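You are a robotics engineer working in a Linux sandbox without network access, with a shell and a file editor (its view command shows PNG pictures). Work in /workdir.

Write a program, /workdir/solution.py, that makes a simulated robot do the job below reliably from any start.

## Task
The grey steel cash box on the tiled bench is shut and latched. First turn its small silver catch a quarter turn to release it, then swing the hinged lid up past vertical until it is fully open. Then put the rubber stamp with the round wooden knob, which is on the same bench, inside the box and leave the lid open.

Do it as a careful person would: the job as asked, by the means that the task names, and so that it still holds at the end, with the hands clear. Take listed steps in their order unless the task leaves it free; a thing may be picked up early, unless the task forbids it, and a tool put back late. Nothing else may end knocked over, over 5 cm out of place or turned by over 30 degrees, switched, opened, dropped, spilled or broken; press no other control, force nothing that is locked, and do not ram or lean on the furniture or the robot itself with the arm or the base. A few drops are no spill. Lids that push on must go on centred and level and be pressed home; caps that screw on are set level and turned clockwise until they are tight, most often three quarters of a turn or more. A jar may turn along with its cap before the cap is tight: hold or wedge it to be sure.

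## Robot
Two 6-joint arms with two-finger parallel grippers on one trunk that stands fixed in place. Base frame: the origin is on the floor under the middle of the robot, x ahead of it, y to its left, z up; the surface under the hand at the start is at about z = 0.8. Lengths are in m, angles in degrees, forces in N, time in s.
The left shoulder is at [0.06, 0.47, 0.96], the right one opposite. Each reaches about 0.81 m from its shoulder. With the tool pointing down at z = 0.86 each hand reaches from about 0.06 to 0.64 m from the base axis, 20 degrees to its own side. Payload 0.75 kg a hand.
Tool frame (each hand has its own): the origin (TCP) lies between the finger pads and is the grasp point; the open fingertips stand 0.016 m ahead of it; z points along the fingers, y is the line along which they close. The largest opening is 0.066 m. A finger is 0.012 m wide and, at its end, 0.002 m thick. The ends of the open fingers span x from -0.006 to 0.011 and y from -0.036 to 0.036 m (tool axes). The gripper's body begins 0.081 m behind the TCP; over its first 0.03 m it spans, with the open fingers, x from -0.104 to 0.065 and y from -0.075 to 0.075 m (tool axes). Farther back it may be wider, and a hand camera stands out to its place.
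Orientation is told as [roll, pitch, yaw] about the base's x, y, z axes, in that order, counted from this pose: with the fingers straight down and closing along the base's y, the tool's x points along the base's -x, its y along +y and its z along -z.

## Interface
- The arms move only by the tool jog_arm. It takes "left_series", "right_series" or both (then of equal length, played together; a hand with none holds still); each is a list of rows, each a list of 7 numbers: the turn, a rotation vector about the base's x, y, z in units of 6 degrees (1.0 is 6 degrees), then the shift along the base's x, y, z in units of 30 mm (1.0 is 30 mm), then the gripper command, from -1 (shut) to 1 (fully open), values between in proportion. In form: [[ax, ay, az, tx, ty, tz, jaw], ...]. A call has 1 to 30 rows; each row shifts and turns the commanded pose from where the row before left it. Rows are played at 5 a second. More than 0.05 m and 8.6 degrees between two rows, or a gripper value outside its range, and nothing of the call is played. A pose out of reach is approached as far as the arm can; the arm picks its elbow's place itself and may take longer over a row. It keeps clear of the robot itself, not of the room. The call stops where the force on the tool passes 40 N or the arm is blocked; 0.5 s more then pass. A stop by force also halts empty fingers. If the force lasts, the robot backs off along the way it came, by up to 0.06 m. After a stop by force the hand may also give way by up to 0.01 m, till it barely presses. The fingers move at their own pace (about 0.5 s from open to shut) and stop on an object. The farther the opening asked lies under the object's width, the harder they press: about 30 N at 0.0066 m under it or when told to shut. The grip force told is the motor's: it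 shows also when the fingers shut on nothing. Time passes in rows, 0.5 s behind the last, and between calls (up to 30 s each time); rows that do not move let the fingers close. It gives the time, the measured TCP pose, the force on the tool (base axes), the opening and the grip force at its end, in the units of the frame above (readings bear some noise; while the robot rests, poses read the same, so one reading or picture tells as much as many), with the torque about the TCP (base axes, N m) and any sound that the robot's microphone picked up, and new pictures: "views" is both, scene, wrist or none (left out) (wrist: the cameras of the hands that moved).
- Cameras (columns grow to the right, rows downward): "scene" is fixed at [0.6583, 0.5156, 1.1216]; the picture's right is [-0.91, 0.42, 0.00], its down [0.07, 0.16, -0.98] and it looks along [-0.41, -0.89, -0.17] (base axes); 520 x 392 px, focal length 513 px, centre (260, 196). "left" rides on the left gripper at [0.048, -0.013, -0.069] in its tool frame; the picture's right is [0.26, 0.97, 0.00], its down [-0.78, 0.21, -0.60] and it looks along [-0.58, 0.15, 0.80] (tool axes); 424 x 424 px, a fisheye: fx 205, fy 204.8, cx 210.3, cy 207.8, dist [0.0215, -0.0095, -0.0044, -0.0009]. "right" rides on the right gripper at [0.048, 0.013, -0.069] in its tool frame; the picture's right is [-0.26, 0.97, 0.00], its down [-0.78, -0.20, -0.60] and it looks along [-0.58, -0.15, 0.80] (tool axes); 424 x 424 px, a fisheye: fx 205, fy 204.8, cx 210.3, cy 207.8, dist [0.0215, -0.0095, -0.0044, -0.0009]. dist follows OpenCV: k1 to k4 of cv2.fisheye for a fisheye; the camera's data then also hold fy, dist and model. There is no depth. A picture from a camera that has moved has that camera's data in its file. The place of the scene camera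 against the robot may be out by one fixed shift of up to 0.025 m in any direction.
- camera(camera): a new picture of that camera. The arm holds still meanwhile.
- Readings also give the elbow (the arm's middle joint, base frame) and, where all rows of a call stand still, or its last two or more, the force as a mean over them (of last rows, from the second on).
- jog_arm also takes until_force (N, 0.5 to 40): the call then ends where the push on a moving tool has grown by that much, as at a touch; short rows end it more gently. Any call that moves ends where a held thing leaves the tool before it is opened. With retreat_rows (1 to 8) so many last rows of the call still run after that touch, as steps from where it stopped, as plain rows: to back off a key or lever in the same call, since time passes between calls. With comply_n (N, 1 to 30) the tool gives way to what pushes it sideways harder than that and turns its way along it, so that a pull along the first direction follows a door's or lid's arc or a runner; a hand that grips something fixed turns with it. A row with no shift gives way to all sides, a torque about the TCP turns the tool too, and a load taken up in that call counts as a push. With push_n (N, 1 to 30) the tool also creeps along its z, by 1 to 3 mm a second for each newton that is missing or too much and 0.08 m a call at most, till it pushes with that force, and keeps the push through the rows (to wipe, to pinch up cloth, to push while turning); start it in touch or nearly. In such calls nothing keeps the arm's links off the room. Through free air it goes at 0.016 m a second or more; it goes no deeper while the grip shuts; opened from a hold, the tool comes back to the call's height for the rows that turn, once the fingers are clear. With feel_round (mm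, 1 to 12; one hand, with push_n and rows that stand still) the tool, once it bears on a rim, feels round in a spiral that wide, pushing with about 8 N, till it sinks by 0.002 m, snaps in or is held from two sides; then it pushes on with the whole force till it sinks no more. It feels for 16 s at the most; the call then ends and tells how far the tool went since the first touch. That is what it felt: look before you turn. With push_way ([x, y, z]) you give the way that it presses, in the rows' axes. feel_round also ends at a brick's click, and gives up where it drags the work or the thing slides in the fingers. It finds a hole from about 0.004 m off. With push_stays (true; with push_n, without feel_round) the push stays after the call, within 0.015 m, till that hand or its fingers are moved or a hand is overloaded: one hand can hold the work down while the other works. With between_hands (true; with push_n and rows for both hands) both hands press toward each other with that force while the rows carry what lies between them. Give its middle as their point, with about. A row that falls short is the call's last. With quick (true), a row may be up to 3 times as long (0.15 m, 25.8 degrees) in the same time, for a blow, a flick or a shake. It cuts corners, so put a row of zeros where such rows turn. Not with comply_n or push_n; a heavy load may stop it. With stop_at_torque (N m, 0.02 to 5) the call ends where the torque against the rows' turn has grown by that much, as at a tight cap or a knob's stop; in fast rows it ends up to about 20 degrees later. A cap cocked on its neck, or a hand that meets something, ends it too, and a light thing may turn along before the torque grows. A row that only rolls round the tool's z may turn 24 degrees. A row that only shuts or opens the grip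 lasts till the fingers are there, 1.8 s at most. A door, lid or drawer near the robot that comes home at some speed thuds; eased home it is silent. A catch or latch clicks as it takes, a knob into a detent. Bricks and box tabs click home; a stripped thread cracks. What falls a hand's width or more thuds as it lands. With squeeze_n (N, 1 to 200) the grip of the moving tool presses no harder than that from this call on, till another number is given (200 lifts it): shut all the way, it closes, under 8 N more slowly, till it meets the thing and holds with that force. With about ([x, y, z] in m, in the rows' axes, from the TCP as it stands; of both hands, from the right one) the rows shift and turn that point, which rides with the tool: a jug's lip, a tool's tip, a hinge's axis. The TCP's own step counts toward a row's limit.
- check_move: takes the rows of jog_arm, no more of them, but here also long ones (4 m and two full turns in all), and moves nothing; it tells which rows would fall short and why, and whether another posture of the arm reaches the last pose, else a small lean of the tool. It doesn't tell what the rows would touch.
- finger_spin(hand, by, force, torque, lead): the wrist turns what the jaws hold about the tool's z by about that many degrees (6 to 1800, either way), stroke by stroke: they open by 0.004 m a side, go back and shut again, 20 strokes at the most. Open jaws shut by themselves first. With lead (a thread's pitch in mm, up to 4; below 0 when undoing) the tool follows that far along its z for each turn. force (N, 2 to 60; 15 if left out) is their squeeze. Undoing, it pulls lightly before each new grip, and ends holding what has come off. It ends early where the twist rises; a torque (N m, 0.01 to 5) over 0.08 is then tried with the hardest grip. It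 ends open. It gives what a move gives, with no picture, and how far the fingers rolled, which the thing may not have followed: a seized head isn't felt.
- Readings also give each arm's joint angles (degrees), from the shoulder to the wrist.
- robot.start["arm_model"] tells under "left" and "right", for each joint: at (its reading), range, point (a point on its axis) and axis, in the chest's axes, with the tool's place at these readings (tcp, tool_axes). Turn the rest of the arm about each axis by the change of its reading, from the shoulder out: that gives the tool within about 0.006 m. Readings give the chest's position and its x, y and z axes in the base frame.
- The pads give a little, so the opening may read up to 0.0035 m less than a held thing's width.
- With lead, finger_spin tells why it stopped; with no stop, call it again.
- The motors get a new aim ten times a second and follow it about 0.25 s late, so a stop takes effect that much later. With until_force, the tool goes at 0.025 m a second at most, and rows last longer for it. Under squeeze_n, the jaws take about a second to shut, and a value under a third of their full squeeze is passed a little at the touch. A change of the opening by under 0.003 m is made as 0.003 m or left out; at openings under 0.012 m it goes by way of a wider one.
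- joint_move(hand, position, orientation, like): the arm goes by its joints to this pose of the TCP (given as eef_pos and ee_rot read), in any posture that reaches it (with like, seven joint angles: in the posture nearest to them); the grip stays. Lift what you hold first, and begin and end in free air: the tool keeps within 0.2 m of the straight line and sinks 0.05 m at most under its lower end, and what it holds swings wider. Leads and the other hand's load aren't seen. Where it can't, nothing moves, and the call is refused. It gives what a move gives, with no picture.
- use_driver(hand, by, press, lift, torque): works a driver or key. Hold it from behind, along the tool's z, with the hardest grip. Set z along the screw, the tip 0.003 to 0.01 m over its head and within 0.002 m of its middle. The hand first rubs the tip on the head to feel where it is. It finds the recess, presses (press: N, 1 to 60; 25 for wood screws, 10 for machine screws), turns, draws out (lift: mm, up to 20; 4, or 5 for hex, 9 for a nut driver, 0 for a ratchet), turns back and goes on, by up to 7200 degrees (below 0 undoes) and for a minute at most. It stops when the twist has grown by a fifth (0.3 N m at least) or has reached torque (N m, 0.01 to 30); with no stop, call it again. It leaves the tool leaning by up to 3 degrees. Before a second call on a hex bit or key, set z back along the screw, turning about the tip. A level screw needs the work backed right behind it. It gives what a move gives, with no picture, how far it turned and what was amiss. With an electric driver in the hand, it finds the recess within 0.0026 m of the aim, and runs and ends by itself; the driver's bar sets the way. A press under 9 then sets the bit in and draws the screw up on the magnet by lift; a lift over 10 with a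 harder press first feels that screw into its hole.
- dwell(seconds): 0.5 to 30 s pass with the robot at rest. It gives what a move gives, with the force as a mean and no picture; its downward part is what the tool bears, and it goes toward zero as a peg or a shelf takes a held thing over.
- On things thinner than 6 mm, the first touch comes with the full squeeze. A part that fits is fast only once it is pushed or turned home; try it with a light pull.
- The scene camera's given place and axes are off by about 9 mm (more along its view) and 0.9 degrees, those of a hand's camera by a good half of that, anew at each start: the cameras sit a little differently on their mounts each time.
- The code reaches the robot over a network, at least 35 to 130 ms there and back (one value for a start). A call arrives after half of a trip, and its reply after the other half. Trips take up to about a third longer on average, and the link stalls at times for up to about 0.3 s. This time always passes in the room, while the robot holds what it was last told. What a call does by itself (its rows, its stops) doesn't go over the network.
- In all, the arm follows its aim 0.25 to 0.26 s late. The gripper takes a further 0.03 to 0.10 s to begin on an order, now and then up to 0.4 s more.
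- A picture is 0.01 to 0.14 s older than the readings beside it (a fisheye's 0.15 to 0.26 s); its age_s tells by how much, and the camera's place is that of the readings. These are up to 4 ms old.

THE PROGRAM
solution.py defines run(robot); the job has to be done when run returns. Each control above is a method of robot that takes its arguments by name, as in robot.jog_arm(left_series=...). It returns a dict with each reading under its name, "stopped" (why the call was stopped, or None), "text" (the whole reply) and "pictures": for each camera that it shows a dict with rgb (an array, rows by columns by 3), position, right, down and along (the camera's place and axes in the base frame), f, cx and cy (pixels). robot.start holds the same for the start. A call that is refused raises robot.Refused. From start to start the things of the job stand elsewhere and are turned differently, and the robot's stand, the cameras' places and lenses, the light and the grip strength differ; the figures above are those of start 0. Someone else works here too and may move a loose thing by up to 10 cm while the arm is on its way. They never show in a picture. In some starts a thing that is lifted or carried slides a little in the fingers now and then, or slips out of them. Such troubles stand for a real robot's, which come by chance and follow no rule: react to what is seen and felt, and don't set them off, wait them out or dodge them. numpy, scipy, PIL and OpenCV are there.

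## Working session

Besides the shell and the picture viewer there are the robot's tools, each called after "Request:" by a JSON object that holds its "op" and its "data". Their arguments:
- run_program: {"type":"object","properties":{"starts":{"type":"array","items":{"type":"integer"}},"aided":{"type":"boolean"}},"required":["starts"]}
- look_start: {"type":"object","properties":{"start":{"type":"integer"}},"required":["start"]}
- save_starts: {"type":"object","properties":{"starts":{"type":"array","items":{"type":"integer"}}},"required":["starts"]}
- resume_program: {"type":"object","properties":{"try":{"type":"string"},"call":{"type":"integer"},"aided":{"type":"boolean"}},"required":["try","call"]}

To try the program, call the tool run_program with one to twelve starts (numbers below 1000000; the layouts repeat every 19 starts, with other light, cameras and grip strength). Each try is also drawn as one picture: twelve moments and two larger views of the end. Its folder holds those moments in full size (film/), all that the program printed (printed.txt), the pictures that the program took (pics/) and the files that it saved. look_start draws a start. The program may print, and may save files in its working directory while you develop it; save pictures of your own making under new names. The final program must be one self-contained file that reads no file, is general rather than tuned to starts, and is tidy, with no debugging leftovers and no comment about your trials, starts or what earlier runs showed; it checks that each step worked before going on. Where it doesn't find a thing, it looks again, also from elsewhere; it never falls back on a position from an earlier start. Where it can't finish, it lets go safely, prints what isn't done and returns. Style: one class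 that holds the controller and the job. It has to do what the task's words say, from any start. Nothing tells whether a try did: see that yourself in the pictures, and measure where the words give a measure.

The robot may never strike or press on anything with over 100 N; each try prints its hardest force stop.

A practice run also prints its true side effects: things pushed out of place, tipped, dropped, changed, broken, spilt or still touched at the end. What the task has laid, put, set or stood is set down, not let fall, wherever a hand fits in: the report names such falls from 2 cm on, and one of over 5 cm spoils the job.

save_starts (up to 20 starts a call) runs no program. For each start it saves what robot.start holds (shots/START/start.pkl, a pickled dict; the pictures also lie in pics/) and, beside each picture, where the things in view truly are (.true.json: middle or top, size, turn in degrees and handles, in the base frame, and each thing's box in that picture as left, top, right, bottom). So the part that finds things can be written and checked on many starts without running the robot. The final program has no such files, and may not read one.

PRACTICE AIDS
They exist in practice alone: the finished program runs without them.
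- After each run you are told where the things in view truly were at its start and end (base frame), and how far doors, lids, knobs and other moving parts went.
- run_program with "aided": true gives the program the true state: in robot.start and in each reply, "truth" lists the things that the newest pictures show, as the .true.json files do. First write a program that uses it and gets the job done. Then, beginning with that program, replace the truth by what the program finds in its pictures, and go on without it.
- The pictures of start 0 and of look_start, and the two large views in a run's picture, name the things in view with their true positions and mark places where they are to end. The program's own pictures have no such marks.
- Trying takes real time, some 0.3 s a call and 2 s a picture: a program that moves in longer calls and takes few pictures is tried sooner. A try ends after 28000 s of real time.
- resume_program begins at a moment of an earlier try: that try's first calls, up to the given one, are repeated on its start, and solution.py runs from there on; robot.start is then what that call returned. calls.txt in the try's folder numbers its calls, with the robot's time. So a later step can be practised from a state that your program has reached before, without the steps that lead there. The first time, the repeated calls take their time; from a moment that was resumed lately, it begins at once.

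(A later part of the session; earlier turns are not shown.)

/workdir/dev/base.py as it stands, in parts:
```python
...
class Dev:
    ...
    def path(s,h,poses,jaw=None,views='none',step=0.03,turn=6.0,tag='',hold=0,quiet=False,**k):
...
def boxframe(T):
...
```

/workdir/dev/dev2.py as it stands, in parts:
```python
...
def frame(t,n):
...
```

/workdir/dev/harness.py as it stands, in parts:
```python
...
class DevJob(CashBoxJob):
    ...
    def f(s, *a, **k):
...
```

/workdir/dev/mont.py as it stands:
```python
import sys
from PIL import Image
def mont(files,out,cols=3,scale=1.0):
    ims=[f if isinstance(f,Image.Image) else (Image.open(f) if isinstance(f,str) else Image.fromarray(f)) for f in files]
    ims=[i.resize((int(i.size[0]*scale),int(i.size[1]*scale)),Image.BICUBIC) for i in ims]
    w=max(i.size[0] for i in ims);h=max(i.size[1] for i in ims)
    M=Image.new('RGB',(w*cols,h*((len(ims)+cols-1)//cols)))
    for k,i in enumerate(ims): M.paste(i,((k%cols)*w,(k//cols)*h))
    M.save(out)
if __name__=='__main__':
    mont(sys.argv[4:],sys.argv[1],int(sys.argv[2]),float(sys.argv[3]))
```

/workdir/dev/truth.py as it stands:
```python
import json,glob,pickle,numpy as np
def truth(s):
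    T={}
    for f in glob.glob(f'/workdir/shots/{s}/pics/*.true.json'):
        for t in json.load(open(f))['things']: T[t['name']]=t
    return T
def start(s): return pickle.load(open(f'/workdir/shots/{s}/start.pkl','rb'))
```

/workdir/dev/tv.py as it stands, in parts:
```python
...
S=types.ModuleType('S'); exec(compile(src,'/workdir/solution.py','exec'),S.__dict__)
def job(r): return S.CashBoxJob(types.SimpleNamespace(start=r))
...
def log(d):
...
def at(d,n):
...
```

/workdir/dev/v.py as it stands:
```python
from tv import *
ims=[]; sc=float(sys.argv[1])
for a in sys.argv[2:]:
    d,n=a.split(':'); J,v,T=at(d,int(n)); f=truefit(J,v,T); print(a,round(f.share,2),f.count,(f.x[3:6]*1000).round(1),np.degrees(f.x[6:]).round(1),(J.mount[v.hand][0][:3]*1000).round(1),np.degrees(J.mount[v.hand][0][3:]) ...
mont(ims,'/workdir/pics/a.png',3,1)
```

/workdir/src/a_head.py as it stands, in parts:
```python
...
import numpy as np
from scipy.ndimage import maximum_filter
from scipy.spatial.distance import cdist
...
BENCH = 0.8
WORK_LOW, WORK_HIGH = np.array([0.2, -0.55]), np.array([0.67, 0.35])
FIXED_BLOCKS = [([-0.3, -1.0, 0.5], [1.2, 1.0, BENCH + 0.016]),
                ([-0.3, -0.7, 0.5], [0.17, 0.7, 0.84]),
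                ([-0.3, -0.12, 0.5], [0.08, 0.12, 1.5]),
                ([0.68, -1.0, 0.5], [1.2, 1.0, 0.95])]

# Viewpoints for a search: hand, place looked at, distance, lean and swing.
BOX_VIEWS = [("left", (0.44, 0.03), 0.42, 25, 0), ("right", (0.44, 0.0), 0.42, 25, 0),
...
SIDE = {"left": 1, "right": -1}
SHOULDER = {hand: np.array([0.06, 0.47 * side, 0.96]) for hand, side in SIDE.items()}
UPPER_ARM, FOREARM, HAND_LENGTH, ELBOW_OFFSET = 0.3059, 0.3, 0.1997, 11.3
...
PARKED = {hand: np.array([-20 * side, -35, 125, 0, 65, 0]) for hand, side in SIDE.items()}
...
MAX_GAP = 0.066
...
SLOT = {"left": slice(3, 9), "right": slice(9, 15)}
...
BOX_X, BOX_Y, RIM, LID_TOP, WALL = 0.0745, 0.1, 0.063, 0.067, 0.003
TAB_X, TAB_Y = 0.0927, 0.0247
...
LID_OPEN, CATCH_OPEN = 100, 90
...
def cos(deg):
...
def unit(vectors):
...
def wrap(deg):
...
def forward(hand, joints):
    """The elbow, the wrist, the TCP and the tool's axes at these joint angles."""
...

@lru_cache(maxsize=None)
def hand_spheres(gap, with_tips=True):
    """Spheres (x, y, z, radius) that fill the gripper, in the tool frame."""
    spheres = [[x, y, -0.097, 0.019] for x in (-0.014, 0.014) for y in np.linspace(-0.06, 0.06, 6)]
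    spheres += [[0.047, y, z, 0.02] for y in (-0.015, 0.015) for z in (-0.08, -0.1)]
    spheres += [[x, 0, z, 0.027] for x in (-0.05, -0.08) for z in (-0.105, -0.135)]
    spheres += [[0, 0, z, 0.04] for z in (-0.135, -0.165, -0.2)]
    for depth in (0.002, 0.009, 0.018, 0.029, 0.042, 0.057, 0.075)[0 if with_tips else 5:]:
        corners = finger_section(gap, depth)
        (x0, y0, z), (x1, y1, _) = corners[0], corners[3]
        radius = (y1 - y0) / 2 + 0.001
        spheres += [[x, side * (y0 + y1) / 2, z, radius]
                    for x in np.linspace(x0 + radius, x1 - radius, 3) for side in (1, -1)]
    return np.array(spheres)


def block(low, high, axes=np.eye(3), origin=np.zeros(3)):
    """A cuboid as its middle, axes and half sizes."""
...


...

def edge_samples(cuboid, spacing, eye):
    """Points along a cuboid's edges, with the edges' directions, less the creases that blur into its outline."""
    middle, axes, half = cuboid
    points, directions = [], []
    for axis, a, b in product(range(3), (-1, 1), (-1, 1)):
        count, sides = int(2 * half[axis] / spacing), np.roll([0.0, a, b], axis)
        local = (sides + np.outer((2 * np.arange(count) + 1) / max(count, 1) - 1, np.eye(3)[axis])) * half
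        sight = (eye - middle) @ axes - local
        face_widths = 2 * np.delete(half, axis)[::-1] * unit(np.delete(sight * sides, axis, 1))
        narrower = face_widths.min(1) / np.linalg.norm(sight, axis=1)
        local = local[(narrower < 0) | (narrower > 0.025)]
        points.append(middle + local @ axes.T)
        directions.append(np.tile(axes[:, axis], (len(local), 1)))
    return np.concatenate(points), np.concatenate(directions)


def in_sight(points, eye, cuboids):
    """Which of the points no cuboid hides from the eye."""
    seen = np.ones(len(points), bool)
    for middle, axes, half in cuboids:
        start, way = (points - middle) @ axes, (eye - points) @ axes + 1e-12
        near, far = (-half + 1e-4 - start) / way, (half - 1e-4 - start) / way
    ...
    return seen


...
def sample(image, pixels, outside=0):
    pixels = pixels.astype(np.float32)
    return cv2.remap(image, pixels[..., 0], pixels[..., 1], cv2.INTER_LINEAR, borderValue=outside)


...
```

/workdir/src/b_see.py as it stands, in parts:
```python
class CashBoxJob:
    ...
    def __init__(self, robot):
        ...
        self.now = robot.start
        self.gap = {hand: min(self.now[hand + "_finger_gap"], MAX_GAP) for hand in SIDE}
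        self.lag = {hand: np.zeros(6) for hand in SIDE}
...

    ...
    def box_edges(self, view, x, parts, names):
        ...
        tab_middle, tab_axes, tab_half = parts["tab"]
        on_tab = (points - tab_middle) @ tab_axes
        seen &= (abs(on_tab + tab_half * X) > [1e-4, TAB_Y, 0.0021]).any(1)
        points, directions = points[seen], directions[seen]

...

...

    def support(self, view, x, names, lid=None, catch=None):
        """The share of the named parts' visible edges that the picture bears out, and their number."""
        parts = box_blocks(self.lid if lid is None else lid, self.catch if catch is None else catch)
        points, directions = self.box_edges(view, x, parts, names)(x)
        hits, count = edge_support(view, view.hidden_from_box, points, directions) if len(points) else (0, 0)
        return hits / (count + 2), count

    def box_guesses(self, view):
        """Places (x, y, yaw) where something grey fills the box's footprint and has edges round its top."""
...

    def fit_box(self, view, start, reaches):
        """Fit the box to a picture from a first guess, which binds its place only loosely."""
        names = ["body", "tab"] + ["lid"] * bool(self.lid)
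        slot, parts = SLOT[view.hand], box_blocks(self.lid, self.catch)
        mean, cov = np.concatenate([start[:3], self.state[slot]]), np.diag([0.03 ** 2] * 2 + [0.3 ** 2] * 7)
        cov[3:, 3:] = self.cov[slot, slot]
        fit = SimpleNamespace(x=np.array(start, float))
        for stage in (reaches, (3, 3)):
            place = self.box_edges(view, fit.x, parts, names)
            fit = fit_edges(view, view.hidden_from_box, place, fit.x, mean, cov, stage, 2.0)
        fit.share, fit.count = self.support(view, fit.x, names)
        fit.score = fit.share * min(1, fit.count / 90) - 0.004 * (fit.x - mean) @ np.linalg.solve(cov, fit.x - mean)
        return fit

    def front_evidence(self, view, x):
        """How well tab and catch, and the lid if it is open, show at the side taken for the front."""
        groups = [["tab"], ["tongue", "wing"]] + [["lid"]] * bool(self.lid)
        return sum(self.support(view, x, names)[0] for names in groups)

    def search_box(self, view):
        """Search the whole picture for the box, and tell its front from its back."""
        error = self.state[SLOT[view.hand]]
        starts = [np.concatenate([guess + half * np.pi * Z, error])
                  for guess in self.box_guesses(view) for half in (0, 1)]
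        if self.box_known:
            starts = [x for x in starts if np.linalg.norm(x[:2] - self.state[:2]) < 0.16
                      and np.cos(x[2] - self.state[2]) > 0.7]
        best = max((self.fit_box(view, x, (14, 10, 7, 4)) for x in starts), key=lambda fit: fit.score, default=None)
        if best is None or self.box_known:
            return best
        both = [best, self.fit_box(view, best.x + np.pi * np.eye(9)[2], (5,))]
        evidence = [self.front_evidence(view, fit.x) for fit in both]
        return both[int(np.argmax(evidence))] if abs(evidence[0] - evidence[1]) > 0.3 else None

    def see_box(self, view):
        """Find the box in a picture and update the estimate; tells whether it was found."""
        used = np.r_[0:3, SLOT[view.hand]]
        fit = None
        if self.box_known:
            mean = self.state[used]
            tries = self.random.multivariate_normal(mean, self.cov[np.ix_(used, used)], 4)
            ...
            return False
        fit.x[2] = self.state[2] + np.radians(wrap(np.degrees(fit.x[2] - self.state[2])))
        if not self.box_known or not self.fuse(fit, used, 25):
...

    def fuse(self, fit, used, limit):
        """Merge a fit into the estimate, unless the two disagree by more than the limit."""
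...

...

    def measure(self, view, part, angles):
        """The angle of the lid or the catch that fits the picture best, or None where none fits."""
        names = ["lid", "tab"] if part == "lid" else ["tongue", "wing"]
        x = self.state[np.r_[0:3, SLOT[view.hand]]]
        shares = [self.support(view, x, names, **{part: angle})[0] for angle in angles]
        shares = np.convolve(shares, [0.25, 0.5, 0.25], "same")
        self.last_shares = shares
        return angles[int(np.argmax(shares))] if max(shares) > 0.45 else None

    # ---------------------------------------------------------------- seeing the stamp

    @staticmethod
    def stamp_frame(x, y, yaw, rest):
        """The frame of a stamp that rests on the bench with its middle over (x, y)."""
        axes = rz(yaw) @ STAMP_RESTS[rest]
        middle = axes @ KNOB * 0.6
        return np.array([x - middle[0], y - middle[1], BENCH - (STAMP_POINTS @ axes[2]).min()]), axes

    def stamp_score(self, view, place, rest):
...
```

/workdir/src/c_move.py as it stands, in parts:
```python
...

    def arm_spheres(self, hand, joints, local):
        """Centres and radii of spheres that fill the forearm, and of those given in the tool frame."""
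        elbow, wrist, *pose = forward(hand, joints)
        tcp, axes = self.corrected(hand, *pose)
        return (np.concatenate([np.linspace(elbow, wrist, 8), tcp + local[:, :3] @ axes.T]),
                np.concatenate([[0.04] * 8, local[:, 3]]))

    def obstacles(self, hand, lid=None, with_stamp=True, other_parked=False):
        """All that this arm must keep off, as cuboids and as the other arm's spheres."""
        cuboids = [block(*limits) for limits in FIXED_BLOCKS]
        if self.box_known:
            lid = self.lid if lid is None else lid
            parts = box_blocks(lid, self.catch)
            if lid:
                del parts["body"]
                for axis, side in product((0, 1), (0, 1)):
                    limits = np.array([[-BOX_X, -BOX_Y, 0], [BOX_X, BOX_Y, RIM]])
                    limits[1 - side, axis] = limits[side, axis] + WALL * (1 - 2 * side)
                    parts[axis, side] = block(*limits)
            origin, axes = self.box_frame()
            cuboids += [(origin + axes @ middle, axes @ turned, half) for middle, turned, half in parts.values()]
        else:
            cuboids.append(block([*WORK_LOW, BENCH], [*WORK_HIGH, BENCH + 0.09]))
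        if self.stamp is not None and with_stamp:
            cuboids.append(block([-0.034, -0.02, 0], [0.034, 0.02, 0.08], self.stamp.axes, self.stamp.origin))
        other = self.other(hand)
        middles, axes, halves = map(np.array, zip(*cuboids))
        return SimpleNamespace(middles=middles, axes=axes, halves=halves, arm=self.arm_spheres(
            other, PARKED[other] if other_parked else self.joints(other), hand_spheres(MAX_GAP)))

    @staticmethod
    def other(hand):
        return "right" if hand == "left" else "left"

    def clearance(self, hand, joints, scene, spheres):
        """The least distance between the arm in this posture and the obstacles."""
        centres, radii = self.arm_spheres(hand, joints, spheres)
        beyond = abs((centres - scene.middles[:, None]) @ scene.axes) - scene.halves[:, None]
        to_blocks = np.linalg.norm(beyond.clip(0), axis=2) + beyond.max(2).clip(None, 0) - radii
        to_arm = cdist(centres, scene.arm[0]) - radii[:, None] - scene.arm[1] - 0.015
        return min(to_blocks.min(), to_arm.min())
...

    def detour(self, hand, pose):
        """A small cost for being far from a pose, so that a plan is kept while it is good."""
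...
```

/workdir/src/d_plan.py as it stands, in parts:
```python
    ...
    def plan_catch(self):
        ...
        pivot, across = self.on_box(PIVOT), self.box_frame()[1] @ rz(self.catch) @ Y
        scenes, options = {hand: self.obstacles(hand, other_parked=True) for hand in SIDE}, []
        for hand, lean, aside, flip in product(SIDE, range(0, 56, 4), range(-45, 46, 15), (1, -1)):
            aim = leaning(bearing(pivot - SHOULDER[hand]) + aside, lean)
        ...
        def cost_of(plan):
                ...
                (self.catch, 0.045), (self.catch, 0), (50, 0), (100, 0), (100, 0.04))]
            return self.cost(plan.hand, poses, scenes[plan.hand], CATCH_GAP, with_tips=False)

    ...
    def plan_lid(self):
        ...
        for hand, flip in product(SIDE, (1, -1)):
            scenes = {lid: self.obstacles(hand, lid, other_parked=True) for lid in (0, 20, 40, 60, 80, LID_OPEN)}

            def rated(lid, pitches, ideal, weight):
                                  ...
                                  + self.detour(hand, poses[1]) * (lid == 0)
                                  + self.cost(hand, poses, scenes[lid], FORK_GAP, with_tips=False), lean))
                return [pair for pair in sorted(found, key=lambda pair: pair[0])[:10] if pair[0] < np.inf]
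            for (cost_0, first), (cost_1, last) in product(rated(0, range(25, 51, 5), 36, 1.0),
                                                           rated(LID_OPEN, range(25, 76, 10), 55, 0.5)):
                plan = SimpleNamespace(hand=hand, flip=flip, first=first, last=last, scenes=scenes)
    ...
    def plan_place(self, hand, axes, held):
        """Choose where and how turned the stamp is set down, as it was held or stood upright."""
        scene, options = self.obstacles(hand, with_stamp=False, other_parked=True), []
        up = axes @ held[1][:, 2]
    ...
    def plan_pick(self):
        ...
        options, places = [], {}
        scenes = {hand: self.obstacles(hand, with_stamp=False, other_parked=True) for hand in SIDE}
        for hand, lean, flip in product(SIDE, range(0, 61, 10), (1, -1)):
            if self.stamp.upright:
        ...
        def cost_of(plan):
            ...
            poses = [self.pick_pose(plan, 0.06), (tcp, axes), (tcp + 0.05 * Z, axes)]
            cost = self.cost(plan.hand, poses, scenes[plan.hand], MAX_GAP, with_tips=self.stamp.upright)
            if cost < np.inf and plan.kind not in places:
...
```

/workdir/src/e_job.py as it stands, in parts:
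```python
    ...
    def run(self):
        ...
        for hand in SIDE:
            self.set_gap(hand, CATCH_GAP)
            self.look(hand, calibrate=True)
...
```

```bash
cd /workdir; python - <<'E'
p='src/a_head.py'; s=open(p).read()
old=s[s.index("def edge_samples(cuboid, spacing, eye):"):s.index("def in_sight(")]
new='''def edge_samples(cuboid, spacing, eye):
    """Points along a cuboid's edges, with the edges' directions.

    A face seen almost edge-on gives only its near edge, and edges in the bench's shadow give few points.
    """
    middle, axes, half = cuboid
    points, directions = [], []
    for axis, a, b in product(range(3), (-1, 1), (-1, 1)):
        sides = np.roll([0.0, a, b], axis)
        on_bench = middle[2] + sides[2] * half[2] < 0.001
        count = int(2 * half[axis] / (3 * spacing if on_bench else spacing))
        local = (sides + np.outer((2 * np.arange(count) + 1) / max(count, 1) - 1, np.eye(3)[axis])) * half
        sight = (eye - middle) @ axes - local
        widths = 2 * np.delete(half, axis)[::-1] * unit(np.delete(sight * sides, axis, 1))
        local = local[(widths.min(1) > 0) | (widths.max(1) > 0.03 * np.linalg.norm(sight, axis=1))]
        points.append(middle + local @ axes.T)
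        directions.append(np.tile(axes[:, axis], (len(local), 1)))
    return np.concatenate(points), np.concatenate(directions)


'''
s=s.replace(old,new); open(p,'w').write(s)
E
python dev/v.py 1.5 012_start0:20 012_start0:24 013_start1:24 013_start3:21 013_start6:22 013_start6:23 2>&1 | tail -8; grep -h 'lid 100' runs/013_start[136]/out.txt | cut -c1-60
```

```text
012_start0:20 0.76 237 [-1.3  1.3  3. ] [ 0.1 -4.   1.4] [ 3.8  3.2 -2.9] [ 0.1  0.1 -0.1]
012_start0:24 0.72 122 [-0.6  0.4  2.4] [-0.2 -3.   0.4] [ 3.8  3.2 -2.9] [ 0.1  0.1 -0.1]
013_start1:24 0.76 78 [-0.8 -3.9  3.7] [ 0.3  1.  -1. ] [-7.7  0.1  9.7] [-0.2 -0.  -0.1]
013_start3:21 0.81 44 [0.  4.4 0. ] [ 0.8 -2.3 -1. ] [ 3.6 -1.8 -1.1] [ 0.2  0.2 -0.2]
013_start6:22 0.85 69 [ 1.9 -1.4 -4.8] [-1.8  2.7 -1.1] [-1.7  1.6  5. ] [ 0.3 -0.  -0.1]
013_start6:23 0.75 235 [ 1.3 -1.1 -4. ] [-1.5  1.3 -0.9] [-1.7  1.6  5. ] [ 0.3 -0.  -0.1]
  # 17 see_box True lid 100 [0.79, 0.8, 248] [353.2, -1.2] 9
  # 17 measure lid 100 0.67 true 100.0
  # 21 see_box True lid 100 [0.66, 0.7, 86] [356.8, 3.6] 94 
  # 22 see_box False lid 100 [0.54, 0.63, 77] [356.8, 3.6] 9
  # 23 see_box True lid 100 [0.73, 0.74, 152] [355.9, 5.7] 9
  # 24 see_box True lid 100 [0.65, 0.75, 78] [354.7, 5.5] 93
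  # 25 see_box True lid 100 [0.71, 0.71, 288] [356.2, 5.8] 9
  # 25 measure lid 100 0.56 true 100.0
  # 20 see_box True lid 100 [0.71, 0.74, 298] [564.2, 134.7]
  # 20 measure lid 100 0.73 true 100.0
  # 24 see_box True lid 100 [0.84, 0.86, 111] [541.3, 124.9]
  # 25 see_box True lid 100 [0.87, 0.88, 138] [541.0, 122.8]
  # 26 see_box True lid 100 [0.75, 0.75, 313] [542.0, 123.9]
  # 26 measure lid 100 0.66 true 100.0
  # 16 see_box True lid 100 [0.72, 0.75, 259] [525.9, 109.3]
  # 16 measure lid 100 0.65 true 100.0
  # 21 see_box True lid 100 [0.82, 0.83, 97] [522.1, 111.1] 
  # 22 see_box True lid 100 [0.65, 0.84, 70] [522.3, 111.1] 
  # 23 see_box True lid 100 [0.77, 0.77, 303] [522.6, 111.5]
  # 23 measure lid 100 0.7 true 100.0
```

```bash
cd /workdir; python dev/v.py 1.6 012_start0:20 013_start1:17 013_start1:25 013_start3:20 013_start3:25 013_start6:16 >/dev/null
```

```text
(no output)
```

View /workdir/pics/a.png

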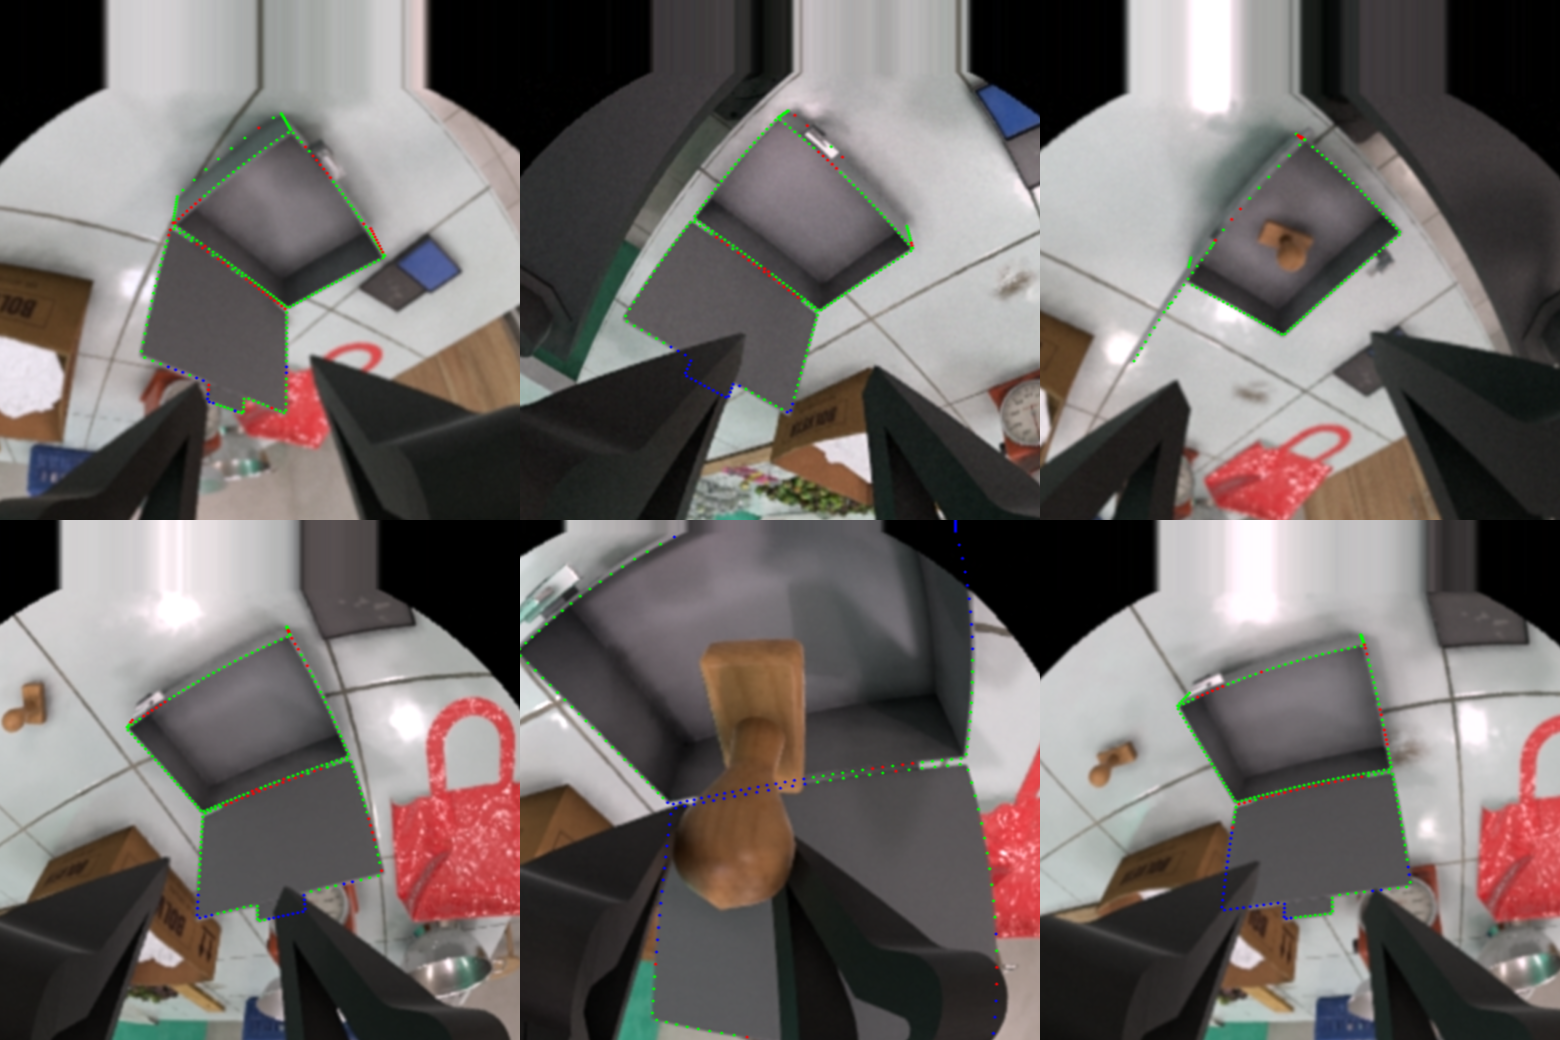

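```bash
cd /workdir; python - <<'E'
p='src/b_see.py'; s=open(p).read()
s=s.replace('''        on_tab = (points - tab_middle) @ tab_axes
        seen &= (abs(on_tab + tab_half * X) > [1e-4, TAB_Y, 0.0021]).any(1)
''','''        from_seam = (points - tab_middle) @ tab_axes + tab_half * X
        seen &= (abs(from_seam) > [1e-4, TAB_Y, 0.0021]).any(1)
        if "lid" in parts:
            seen &= abs(from_seam[:, 0] + 2 * BOX_X) > 1e-4
''')
old=s[s.index("    def support(self"):s.index("    def box_guesses(")]
new='''    def support(self, view, x, names, lid=None, catch=None):
        """The share of the named parts' visible edges that the picture bears out, and their number."""
        parts = box_blocks(self.lid if lid is None else lid, self.catch if catch is None else catch)
        hits, count = edge_support(view, view.hidden_from_box, *self.box_edges(view, x, parts, names)(x))
        return hits / (count + 4), count

'''
s=s.replace(old,new)
old=s[s.index("    def fit_box(self"):s.index("        fit.x[2] = self.state[2] + np.radians(wrap(")]
new='''    def fit_box(self, view, start, reaches):
        """Fit the box to a picture from a first guess, which binds its place only loosely."""
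        names = ["body", "tab"] + ["lid"] * bool(self.lid)
        slot, parts = SLOT[view.hand], box_blocks(self.lid, self.catch)
        mean, cov = np.concatenate([start[:3], self.state[slot]]), np.diag([0.03 ** 2] * 2 + [0.3 ** 2] * 7)
        cov[3:, 3:] = self.cov[slot, slot]
        fit = SimpleNamespace(x=np.array(start, float))
        for stage in (reaches, (3, 3)):
            place = self.box_edges(view, fit.x, parts, names)
            fit = fit_edges(view, view.hidden_from_box, place, fit.x, mean, cov, stage, 2.0)
        fit.share, fit.count = self.support(view, fit.x, names)
        fit.score = fit.share - 0.004 * (fit.x - mean) @ np.linalg.solve(cov, fit.x - mean)
        if not self.plausible(view, fit):
            fit.score = 0
        return fit

    def plausible(self, view, fit):
        """Whether a fit is near the box's last place or, at first sight, on the bench, well in view and grey."""
        if self.box_known:
            shift = fit.x[:3] - self.state[:3]
            return fit.count > 25 and np.linalg.norm(shift[:2]) < 0.16 and np.cos(shift[2]) > 0.7
        (origin, axes), (eye, camera) = self.box_frame(fit.x[:3]), self.camera(view, fit.x[3:])
        top = np.dstack(np.meshgrid(*np.linspace(-0.85, 0.85, 12) * [[BOX_X], [BOX_Y]], [LID_TOP]))
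        brightness = sample(view.colour.mean(2), project(view.lens, (origin + top @ axes.T - eye) @ camera))
        self.last_grey = np.median(brightness)
        return fit.count > 100 and origin[0] > WORK_LOW[0] + 0.05 and 0.3 < np.median(brightness) < 0.92

    def front_evidence(self, view, x):
        """How well tab and catch show at the side taken for the front."""
        return self.support(view, x, ["tab"])[0] + self.support(view, x, ["tongue", "wing"])[0]

    def search_box(self, view):
        """The best fit of the box: near its last place, else anywhere in the picture; None if there is no guess."""
        slot, fits = SLOT[view.hand], []
        error = self.state[slot]

        def best():
            return max(fits, key=lambda fit: fit.score, default=None)

        def scatter(x, count):
            spread = np.concatenate([[0.012, 0.012, 0.04], np.sqrt(self.cov.diagonal()[slot]) / 2])
            return [self.fit_box(view, start, (12, 8, 5)) for start in self.random.normal(x, spread, (count, 9))]

        if self.box_known:
            last = np.concatenate([self.state[:3], error])
            fits += [self.fit_box(view, last, reaches) for reaches in ((5,), (12, 8, 5))] + scatter(last, 6)
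        if not fits or best().score < 0.84:
            for guess, half_turn in product(self.box_guesses(view), (0, np.pi)):
                if not self.box_known or np.cos(guess[2] + half_turn - self.state[2]) > 0.6:
                    fits.append(self.fit_box(view, np.concatenate([guess + half_turn * Z, error]), (14, 10, 7, 4)))
            for rank in (0, 1, 2, 0, 0)[:len(fits)]:
                fits += scatter(sorted(fits, key=lambda fit: -fit.score)[rank].x, 6)
        if self.box_known or not fits:
            return best()
        both = [best(), self.fit_box(view, best().x + np.pi * np.eye(9)[2], (5,))]
        evidence = [self.front_evidence(view, fit.x) for fit in both]
        self.last_evidence = evidence
        return both[int(np.argmax(evidence))] if abs(evidence[0] - evidence[1]) > 0.25 else None

    def see_box(self, view):
        """Find the box in a picture and update the estimate; tells whether it was found."""
        used = np.r_[0:3, SLOT[view.hand]]
        fit = self.last_fit = self.search_box(view)
        if fit is None or fit.score < (0.62 if self.lid else 0.69):
            return False
'''
s=s.replace(old,new)
old=s[s.index("    def measure(self"):s.index("    # ---------------------------------------------------------------- seeing the stamp")]
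new='''    def measure(self, view, part, angles):
        """The angle of the lid or the catch that fits the picture best, or None where none fits."""
        names = ["lid", "tab"] if part == "lid" else ["tongue", "wing"]
        x, shares = self.state[np.r_[0:3, SLOT[view.hand]]], []
        for angle in angles:
            place = self.box_edges(view, x, box_blocks(**{"lid": self.lid, "catch": self.catch, part: angle}), names)

            def shifted(shift):
                return place(x + np.pad(shift, (3, 3)))

            fit = fit_edges(view, view.hidden_from_box, shifted, np.zeros(3), np.zeros(3),
                            np.eye(3) * 0.0012 ** 2, (4, 3), 1.0)
            hits, count = edge_support(view, view.hidden_from_box, *shifted(fit.x))
            shares.append(hits / (count + 4))
        shares = self.last_shares = gaussian_filter1d(shares, 1.0)
        return angles[int(np.argmax(shares))] if max(shares) > 0.5 else None

'''
s=s.replace(old,new); open(p,'w').write(s)
p='src/a_head.py'; s=open(p).read()
s=s.replace("from scipy.ndimage import maximum_filter","from scipy.ndimage import gaussian_filter1d, maximum_filter")
s=s.replace('''    pixels = pixels.astype(np.float32)
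    return cv2.remap''','''    if not pixels.size:
        return np.zeros(pixels.shape[:2] + image.shape[2:])
    pixels = pixels.astype(np.float32)
    return cv2.remap''')
open(p,'w').write(s)
E
cat > dev/t8.py <<'E'
from tv import *
import multiprocessing as mp
def one(d):
    d=d.split('/')[-1]; out=[]
    for n,r in enumerate(log(d)):
        if 'snap' not in r or 'cash box lid' not in r['T']: continue
        if not any(a[0]=='box' for a in r.get('asked',[])): continue
        J,v,T=at(d,n); o,B,yaw=boxframe(T); dist=np.linalg.norm(J.camera(v)[0]-o-[0,0,.06]); lid=T['cash box lid']['now']; catch=T['cash box catch']['now']
        if J.box_known and np.linalg.norm(J.state[:2]-o[:2])>.13: J.box_known=False; J.cov[:3]=0; J.cov[:,:3]=0; J.cov[:3,:3]=np.eye(3)
        modes=[J.box_known]+[False]*bool(J.box_known and dist>.3 and lid<1)
        for known in modes:
            if not known and J.box_known: J,v,T=at(d,n); J.box_known=False; J.state[:]=0; J.cov=job(log(d)[0]).cov
            J.lid=100 if lid>50 else 0; J.catch=J.catch if known else 90*(catch>45); J.last_evidence=None; t=time.time(); ok=J.see_box(v); t=time.time()-t; f=J.last_fit; e=np.linalg.norm(J.state[:2]-o[:2])*1000; ey=S.wrap(np.degrees(J.state[2])-yaw)
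            m=None; ms=0
            if ok and known and dist<.3 and lid<1: m=J.measure(v,'catch',range(-9,103,3)); ms=J.last_shares.max(); m=None if m is None else m-catch
            ml=None
            if ok and known and dist>.27: ml=J.measure(v,'lid',range(70,110,2)); ms=J.last_shares.max()
            out.append(dict(d=d,n=n,known=known,lid=lid,catch=catch,dist=dist,ok=ok,score=f.score if f else 0,count=f.count if f else 0,e=e,ey=ey,m=m,ms=ms,ml=ml,ev=J.last_evidence,t=t))
    return out
if __name__=='__main__':
    ds=sorted(sum([glob.glob(f'/workdir/runs/{a}*') for a in sys.argv[1:]],[]))
    R=sum(mp.Pool(2).map(one,ds,1),[]); pickle.dump(R,open('/tmp/t8.pkl','wb'))
    for name,sel in (('fresh',lambda r:not r['known']),('closed',lambda r:r['known'] and r['lid']<50),('open',lambda r:r['lid']>50)):
        A=[r for r in R if sel(r)]; G=[r for r in A if r['ok']]
        print(name,len(A),'ok',len(G),'score',np.percentile([r['score'] for r in G],[0,5,50]).round(2),'t',np.round(np.percentile([r['t'] for r in A],[50,100]),1))
        print('  fail',[(r['d'],r['n'],round(float(r['score']),2),int(r['count']),r['ev'] and np.round(r['ev'],2).tolist()) for r in A if not r['ok']])
        print('  bad',[(r['d'],r['n'],round(float(r['score']),2),round(r['e']),round(r['ey'])) for r in G if r['e']>30 or abs(r['ey'])>7])
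    for c in (0,90):
        A=[r for r in R if r['ok'] and r['known'] and r['dist']<.3 and r['lid']<1 and abs(r['catch']-c)<10]
        from collections import Counter
        print('catch',c,sorted(Counter([999 if r['m'] is None else round(r['m']) for r in A]).items()),np.percentile([r['ms'] for r in A],[0,10,50]).round(2))
    for c in (0,100):
        A=[r for r in R if r['ok'] and r['known'] and r['dist']>.3 and abs(r['lid']-c)<10]
        print('lid',c,Counter([r['ml'] for r in A]),np.percentile([r['ms'] for r in A],[0,10,50,100]).round(2))
E
time python dev/t8.py 012 013
```

```text
fresh 39 ok 33 score [0.76 0.81 0.87] t [1.  1.1]
  fail [('013_start2', 5, 0.0, 0, [0.15, 0.02]), ('013_start2', 6, 0.0, 0, [0.52, 0.5]), ('013_start2', 8, 0.0, 0, None), ('013_start2', 11, 0.0, 0, [0.27, 0.17]), ('013_start2', 12, 0.0, 91, [0.11, 0.83]), ('013_start2', 16, 0.0, 0, [0.33, 0.32])]
  bad []
closed 85 ok 85 score [0.77 0.82 0.88] t [0.1 0.9]
  fail []
  bad []
open 20 ok 20 score [0.67 0.69 0.82] t [0.9 1. ]
  fail []
  bad []
catch 0 [(-3, 5), (0, 30)] [0.64 0.67 0.76]
catch 90 [(-6, 1), (-3, 8), (-2, 2), (0, 20), (3, 5), (4, 1)] [0.09 0.59 0.69]
lid 0 Counter({None: 12, 94: 1}) [0.26 0.31 0.34 0.63]
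lid 100 Counter({100: 8, None: 1, 102: 1}) [0.39 0.61 0.81 0.89]
real	0m50.527s
user	1m29.979s
sys	0m0.549s
```

```bash
cd /workdir; cat > /tmp/a.py <<'E'
import sys; sys.path.insert(0,'dev')
from tv import *
R=pickle.load(open('/tmp/t8.pkl','rb'))
for r in R:
    if r['ok'] and r['known'] and r['dist']>.27:
        J,v,T=at(r['d'],r['n']); J.lid=100; ok=J.see_box(v); sc=J.last_fit.score; x=J.state[np.r_[0:3,S.SLOT[v.hand]]]; o,B=J.box_frame(); eye=(J.camera(v)[0]-o)@B-S.HINGE
        a=J.measure(v,'lid',range(70,110,2)); 
        print(r['d'],r['n'],r['lid'],ok,round(sc,2),'open',a,J.last_shares.max().round(2),np.round(J.support(v,x,['lid','tab']),2),'shut',np.round(J.support(v,x,['tab'],lid=0),2),'eye angle',round(np.degrees(np.arctan2(eye[2],eye[0]))))
print([(r['d'],r['n'],r['m'],round(r['ms'],2)) for r in R if r['ok'] and r['known'] and r['dist']<.3 and r['lid']<1 and (r['ms']<.6 or r['m'] is None or abs(r['m'])>3)])
E
python /tmp/a.py
```

```text
012_start0 20 100.0 True 0.8 open 100 0.79 [ 0.85 60.  ] shut [ 0.04 18.  ] eye angle 60
012_start0 26 100.0 True 0.77 open 100 0.75 [ 0.78 23.  ] shut [ 0.06 18.  ] eye angle 60
012_start0 28 100.0 True 0.83 open 100 0.82 [ 0.88 65.  ] shut [ 0.1 18. ] eye angle 60
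013_start1 6 -0.0 True 0.72 open None 0.3 [ 0.14 43.  ] shut [ 0.64 18.  ] eye angle 56
013_start1 17 100.0 True 0.9 open 100 0.89 [ 0.9 47. ] shut [ 0.08 18.  ] eye angle 55
013_start1 23 100.0 True 0.88 open None 0.39 [0. 0.] shut [0.04 8.  ] eye angle 101
013_start1 25 100.0 True 0.79 open 102 0.63 [ 0.56 50.  ] shut [ 0.02 18.  ] eye angle 102
013_start3 6 -0.0 True 0.72 open None 0.29 [ 0.19 42.  ] shut [ 0.41 18.  ] eye angle 43
013_start3 12 -0.0 True 0.72 open None 0.36 [ 0.35 46.  ] shut [ 0.43 18.  ] eye angle 58
013_start3 20 100.0 True 0.82 open 100 0.8 [ 0.8 51. ] shut [ 0.05 18.  ] eye angle 58
013_start3 26 100.0 True 0.87 open 100 0.83 [ 0.82 58.  ] shut [ 0.1 18. ] eye angle 59
013_start4 24 -0.0 True 0.78 open None 0.02 [0.01 7.  ] shut [ 0.45 18.  ] eye angle 32
013_start5 6 -0.0 True 0.63 open None 0.21 [ 0.25 72.  ] shut [ 0.02 18.  ] eye angle 90
013_start5 8 -0.0 False 0.6 open None 0.25 [6.e-02 7.e+01] shut [ 0.04 18.  ] eye angle 92
013_start5 10 -0.0 True 0.63 open None 0.36 [ 0.23 68.  ] shut [ 0.47 18.  ] eye angle 95
013_start5 12 -0.0 True 0.62 open None 0.3 [ 0.2 68. ] shut [ 0.41 18.  ] eye angle 95
013_start5 14 -0.0 False 0.6 open None 0.21 [ 0.07 70.  ] shut [1.0e-02 1.8e+01] eye angle 93
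013_start5 16 -0.0 False 0.62 open None 0.21 [ 0.07 70.  ] shut [ 0.12 18.  ] eye angle 93
013_start5 24 -0.0 True 0.65 open None 0.34 [ 0.4 72. ] shut [ 0.15 18.  ] eye angle 93
013_start5 32 -0.0 True 0.66 open None 0.44 [ 0.44 72.  ] shut [ 0.65 18.  ] eye angle 96
013_start5 41 -0.0 True 0.63 open None 0.43 [ 0.24 62.  ] shut [ 0.57 18.  ] eye angle 95
013_start5 49 -0.0 True 0.62 open None 0.42 [ 0.3 67. ] shut [ 0.47 18.  ] eye angle 96
013_start6 16 100.0 True 0.83 open 100 0.85 [ 0.86 40.  ] shut [ 0.47 18.  ] eye angle 56
013_start6 23 100.0 True 0.81 open 100 0.83 [ 0.87 53.  ] shut [ 0.13 18.  ] eye angle 48
[('013_start3', 11, -6.0, np.float64(0.64)), ('013_start4', 8, 3.0, np.float64(0.58)), ('013_start4', 11, 0.0, np.float64(0.58)), ('013_start4', 17, 4.5, np.float64(0.65)), ('013_start4', 24, 0.0, np.float64(0.09)), ('013_start6', 11, 0.0, np.float64(0.58))]
```

```bash
cd /workdir; python - <<'E'
p='src/b_see.py'; s=open(p).read()
old=s[s.index("    def see_box(self"):s.index("    def fuse(self")]
new='''    def see_box(self, view):
        """Find the box in a picture and update the estimate; tells whether it was found."""
        return self.adopt(view, self.search_box(view))

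    def adopt(self, view, fit):
        """Update the estimate by a fit of the box, if it is a good one."""
        self.last_fit = fit
        if fit is None or fit.score < (0.63 if self.lid else 0.7):
            return False
        used = np.r_[0:3, SLOT[view.hand]]
        fit.x[2] = self.state[2] + np.radians(wrap(np.degrees(fit.x[2] - self.state[2])))
        if not self.box_known or not self.fuse(fit, used, 25):
            self.state[:3] = fit.x[:3]
            self.loosen_box(0.1, 60)
            self.fuse(fit, used, np.inf)
        self.box_known = True
        return True

'''
s=s.replace(old,new)
old=s[s.index("    def measure(self"):s.index("    # ---------------------------------------------------------------- seeing the stamp")]
new='''    def measure(self, view, x, part, angles):
        """The angle of the lid or the catch that fits the picture best, or None where none fits."""
        names, shares = ["lid", "tab"] if part == "lid" else ["tongue", "wing"], []
        for angle in angles:
            place = self.box_edges(view, x, box_blocks(**{"lid": self.lid, "catch": self.catch, part: angle}), names)

            def shifted(shift):
                return place(x + np.pad(shift, (3, 3)))

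            fit = fit_edges(view, view.hidden_from_box, shifted, np.zeros(3), np.zeros(3),
                            np.eye(3) * 0.0012 ** 2, (4, 3), 1.0)
            hits, count = edge_support(view, view.hidden_from_box, *shifted(fit.x))
            shares.append(hits / max(count + 4, 30))
        shares = self.last_shares = gaussian_filter1d(shares, 1.0)
        return angles[int(np.argmax(shares))] if max(shares) > (0.6 if part == "lid" else 0.5) else None

    def see_catch(self, view):
        """Find the box and measure how far its catch is turned; tells whether that worked."""
        fit = self.search_box(view)
        angle = self.measure(view, fit.x, "catch", range(-9, 103, 3)) if self.adopt(view, fit) else None
        if angle is not None:
            self.catch = np.clip(angle, 0, CATCH_OPEN)
        return angle is not None

    def see_lid(self, view):
        """Find the box and measure how far its lid is open; tells whether the picture showed that clearly."""
        before, self.lid = self.lid, LID_OPEN
        fit = self.search_box(view)
        self.lid = self.measure(view, fit.x, "lid", range(70, 110, 2)) or 0
        fit = self.search_box(view)
        if (self.lid or self.support(view, fit.x, ["tab"])[0] > 0.5) and self.adopt(view, fit):
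            return True
        self.lid = before
        return False

'''
s=s.replace(old,new); open(p,'w').write(s)

p='src/a_head.py'; s=open(p).read()
old=s[s.index("@lru_cache"):s.index("def block(")]
new='''@lru_cache(maxsize=None)
def hand_spheres(gap):
    """Spheres (x, y, z, radius) that fill the gripper, in the tool frame."""
    spheres = [[x, y, -0.097, 0.019] for x in (-0.014, 0.014) for y in np.linspace(-0.06, 0.06, 6)]
    spheres += [[0.047, y, z, 0.02] for y in (-0.015, 0.015) for z in (-0.08, -0.1)]
    spheres += [[x, 0, z, 0.027] for x in (-0.05, -0.08) for z in (-0.105, -0.135)]
    spheres += [[0, 0, z, 0.04] for z in (-0.135, -0.165, -0.2)]
    for depth in (0.002, 0.009, 0.018, 0.029, 0.042, 0.057, 0.075):
        corners = finger_section(gap, depth)
        (x0, y0, z), (x1, y1, _) = corners[0], corners[3]
        radius = (y1 - y0) / 2 + 0.001
        spheres += [[x, side * (y0 + y1) / 2, z, radius]
                    for x in np.linspace(x0 + radius, x1 - radius, 3) for side in (1, -1)]
    return np.array(spheres)


'''
s=s.replace(old,new)
old=s[s.index("FIXED_BLOCKS = "):s.index("# Viewpoints for a search")]
new='''FIXED_BLOCKS = {"bench": ([-0.3, -1.0, 0.5], [1.2, 1.0, BENCH + 0.016]),
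                "platform": ([-0.3, -0.7, 0.5], [0.17, 0.7, 0.84]),
                "trunk": ([-0.3, -0.12, 0.5], [0.08, 0.12, 1.5]),
                "goods": ([0.68, -1.0, 0.5], [1.2, 1.0, 0.95])}

'''
s=s.replace(old,new); open(p,'w').write(s)

p='src/c_move.py'; s=open(p).read()
old=s[s.index("    def arm_spheres(self"):s.index("    def detour(self")]
new='''    def arm_spheres(self, hand, joints, local):
        """Centres and radii of spheres that fill the forearm, and of those given in the tool frame."""
        elbow, wrist, *pose = forward(hand, joints)
        tcp, axes = self.corrected(hand, *pose)
        return (np.concatenate([tcp + local[:, :3] @ axes.T, np.linspace(elbow, wrist, 8)]),
                np.concatenate([local[:, 3], [0.04] * 8]))

    def obstacles(self, hand, lid=None, touching=(), other_parked=False):
        """All that this arm must keep off: cuboids, some of which its fingertips may touch, and the other arm."""
        cuboids = {name: block(*limits) for name, limits in FIXED_BLOCKS.items()}
        if self.box_known:
            lid = self.lid if lid is None else lid
            parts = box_blocks(lid, self.catch)
            if lid:
                del parts["body"]
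                for axis, side in product((0, 1), (0, 1)):
                    limits = np.array([[-BOX_X, -BOX_Y, 0], [BOX_X, BOX_Y, RIM]])
                    limits[1 - side, axis] = limits[side, axis] + WALL * (1 - 2 * side)
                    parts["wall", axis, side] = block(*limits)
            origin, axes = self.box_frame()
            for name, (middle, turned, half) in parts.items():
                cuboids[name] = origin + axes @ middle, axes @ turned, half
        else:
            cuboids["unseen"] = block([*WORK_LOW, BENCH], [*WORK_HIGH, BENCH + 0.09])
        if self.stamp is not None:
            cuboids["stamp"] = block([-0.034, -0.02, 0], [0.034, 0.02, 0.08], self.stamp.axes, self.stamp.origin)
        other = OTHER[hand]
        middles, axes, halves = map(np.array, zip(*cuboids.values()))
        arm = self.arm_spheres(other, PARKED[other] if other_parked else self.joints(other), hand_spheres(MAX_GAP))
        return SimpleNamespace(middles=middles, axes=axes, halves=halves, arm=arm,
                               touching=np.array([name in touching for name in cuboids]))

    def clearance(self, hand, joints, scene, spheres):
        """The least distance between the arm in this posture and the obstacles."""
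        centres, radii = self.arm_spheres(hand, joints, spheres)
        beyond = abs((centres - scene.middles[:, None]) @ scene.axes) - scene.halves[:, None]
        to_blocks = np.linalg.norm(beyond.clip(0), axis=2) + beyond.max(2).clip(None, 0) - radii
        to_blocks[np.ix_(scene.touching, np.flatnonzero(spheres[:, 2] > -0.035))] = np.inf
        to_arm = cdist(centres, scene.arm[0]) - radii[:, None] - scene.arm[1] - 0.015
        return min(to_blocks.min(), to_arm.min())

    def cost(self, hand, poses, scene, gap):
        """What speaks against these poses: awkward postures and little room; infinite if one won't do."""
        postures = [self.joints_for(hand, *pose) for pose in poses]
        awkward = max(map(strain, postures))
        if awkward == np.inf or any(abs(a - b).max() > 150 for a, b in zip(postures, postures[1:])):
            return np.inf
        room = min(self.clearance(hand, joints, scene, hand_spheres(gap)) for joints in postures)
        return awkward + 1000 * max(0, 0.022 - room) if room > 0.005 else np.inf

'''
s=s.replace(old,new).replace("self.other(hand)","OTHER[hand]"); open(p,'w').write(s)
p='src/a_head.py'; s=open(p).read()
s=s.replace('''SHOULDER = {''','''OTHER = {"left": "right", "right": "left"}
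SHOULDER = {''',1); open(p,'w').write(s)

p='src/d_plan.py'; s=open(p).read()
s=s.replace('''        scenes, options = {hand: self.obstacles(hand, other_parked=True) for hand in SIDE}, []
        for hand, lean, aside, flip''','''        touching, options = ("body", "tab", "tongue", "wing", "bracket"), []
        scenes = {hand: self.obstacles(hand, None, touching, other_parked=True) for hand in SIDE}
        for hand, lean, aside, flip''')
s=s.replace("CATCH_GAP, with_tips=False)","CATCH_GAP)").replace("FORK_GAP, with_tips=False)","FORK_GAP)").replace("MAX_GAP, with_tips=self.stamp.upright)","MAX_GAP)")
s=s.replace('''            scenes = {lid: self.obstacles(hand, lid, other_parked=True) for lid in (0, 20, 40, 60, 80, LID_OPEN)}
''','''            scenes = {lid: self.obstacles(hand, lid, ("body", "lid", "tab"), other_parked=True)
                      for lid in (0, 20, 40, 60, 80, LID_OPEN)}
''')
s=s.replace("range(25, 76, 10), 55, 0.5)","range(5, 76, 10), 55, 0.4)")
s=s.replace("self.obstacles(hand, with_stamp=False, other_parked=True), []",'self.obstacles(hand, None, ("stamp",), other_parked=True), []')
s=s.replace('''        scenes = {hand: self.obstacles(hand, with_stamp=False, other_parked=True) for hand in SIDE}
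''','''        touching = ("stamp",) if self.stamp.upright else ("stamp", "bench")
        scenes = {hand: self.obstacles(hand, None, touching, other_parked=True) for hand in SIDE}
''')
open(p,'w').write(s)
E
cat > dev/t9.py <<'E'
from tv import *
import multiprocessing as mp
from itertools import product
def setq(J,h,q):
    p,R=S.forward(h,q)[2:]; J.now=dict(J.now); J.now[h+'_eef_pos']=p; J.now[h+'_ee_rot']=S.Rotation.from_matrix(R@np.diag([-1,1,-1.])).as_euler('xyz',degrees=True)
r0=start(0)
def one(a):
    x,y,yaw,what=a; J=job(r0); J.state[:3]=x,y,np.radians(yaw); J.box_known=True
    for h in S.SIDE: setq(J,h,S.PARKED[h])
    if what=='C': p=J.plan_catch(); return '.' if p is None else p.hand[0] if -p.aim[2]>S.cos(30) else p.hand[0].upper()
    J.catch=90
    if what=='L': p=J.plan_lid(); return '.' if p is None else p.hand[0] if abs(p.first[1])<45 and p.last[0]>20 else p.hand[0].upper()
if __name__=='__main__':
    xs=np.arange(.28,.61,.04); ys=np.arange(.2,-.17,-.04); yaws=range(85,276,27)
    for what in sys.argv[1]:
        R=np.array(mp.Pool(2).map(one,[(x,y,yaw,what) for x,yaw,y in product(xs,yaws,ys)])).reshape(len(xs),len(yaws),len(ys))
        print(what,'    '+' '.join(f'{w:<10}' for w in yaws),' (y from +.20 to -.16)')
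        for x,row in zip(xs,R): print(f'{x:.2f} ',' '.join(''.join(c) for c in row))
E
time python dev/t9.py CL
```

```text
C     85         112        139        166        193        220        247        274         (y from +.20 to -.16)
0.28  llllllllrr llllllllrr lllllllrrr lllrrrrrrr lllrrrrrrr lllrrrrrrr lllrrrrrrr llllrrrrrr
0.32  llllllllrr lllllllrrr llllllrrrr llllrrrrrr lllrrrrrrr lllrrrrrrr lllrrrrrrr llllrrrrrr
0.36  llllllllrr lllllllrrr llllllrrrr llllrrrrrr lllrrrrrrr lllrrrrrrr lllrrrrrrr llllrrrrrr
0.40  llllllllrr lllllllrrr llllllrrrr llllrrrrrr lllrrrrrrr lllrrrrrrr lllrrrrrrr llllrrrrrr
0.44  llllllllrr lllllllrrr llllllrrrr llllrrrrrr lllrrrrrrr lllrrrrrrr lllrrrrrrr llllrrrrrr
0.48  llllllllrr lllllllrrr llllllrrrr lllllrrrrr lllrrrrrrr lllrrrrrrr lllrrrrrrr lllLrrrrrr
0.52  llllllllrr lllllllrrr llllllrrrr lllllrrrrr lllrrrrrrr lllrrrrrrr lllrrrrrrr llLLRrrrrr
0.56  llllllllrr lllllllrrr llllllrrrr lllllrrrrr lllrrrrrrr llRrrrrrrr llLRRrrrrr lLLRRRRrrr
0.60  lllllllLrr lllllllrrr llllllrrrr lllllrrrrr lllRrrrrrr llRRrrrrrr LLLRRRrrrr ..........
L     85         112        139        166        193        220        247        274         (y from +.20 to -.16)
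0.28  lllllllllr lllllllllr lllllllllr lll....... ......r... lllrrrrrrr llrrrrrrrr llrrrrrrrr
0.32  lllllllllr llllllllrr llllllllrr lllllllrrr llllrrrrrr lllrrrrrrr lllrrrrrrr llrrrrrrrr
0.36  llllllllLr llllllllrr lllllllrrr lllllllrrr llllrrrrrr llllrrrrrr lllrrrrrrr llRrrrrrrr
0.40  llllllllLr lllllllrrr lllllllrrr llllllrrrr lllllrrrrr llllrrrrrr llllrrrrrr llRrrrrrrr
0.44  lllllllLRr lllllllrrr llllllrrrr llllllrrrr lllllrrrrr lllllrrrrr llllrrrrrr llLRrrrrrr
0.48  lllllllL.R llllllLrrr lllllrrrrr lllllrrrrr llllllrrrr llllllrrrr llllRrrrrr lLLRrrrrrr
0.52  llllllL..R lllllLRrrr lllllLrrrr lllllrrrrr llllllrrrr llllllrrrr llllLRrrrr lL..Rrrrrr
0.56  lllllL.... llllL..Rrr llllLrrrrr llllLRrrrr lllllLRrrr llllllRrrr lllLL.Rrrr LL...Rrrrr
0.60  llllL..... lllL...RRr lllLRRrrrr llLL..RRrr llllL..RRr lllllLLRrr lllL...Rrr L.....Rrrr
real	2m55.966s
user	5m41.200s
sys	0m0.118s
```

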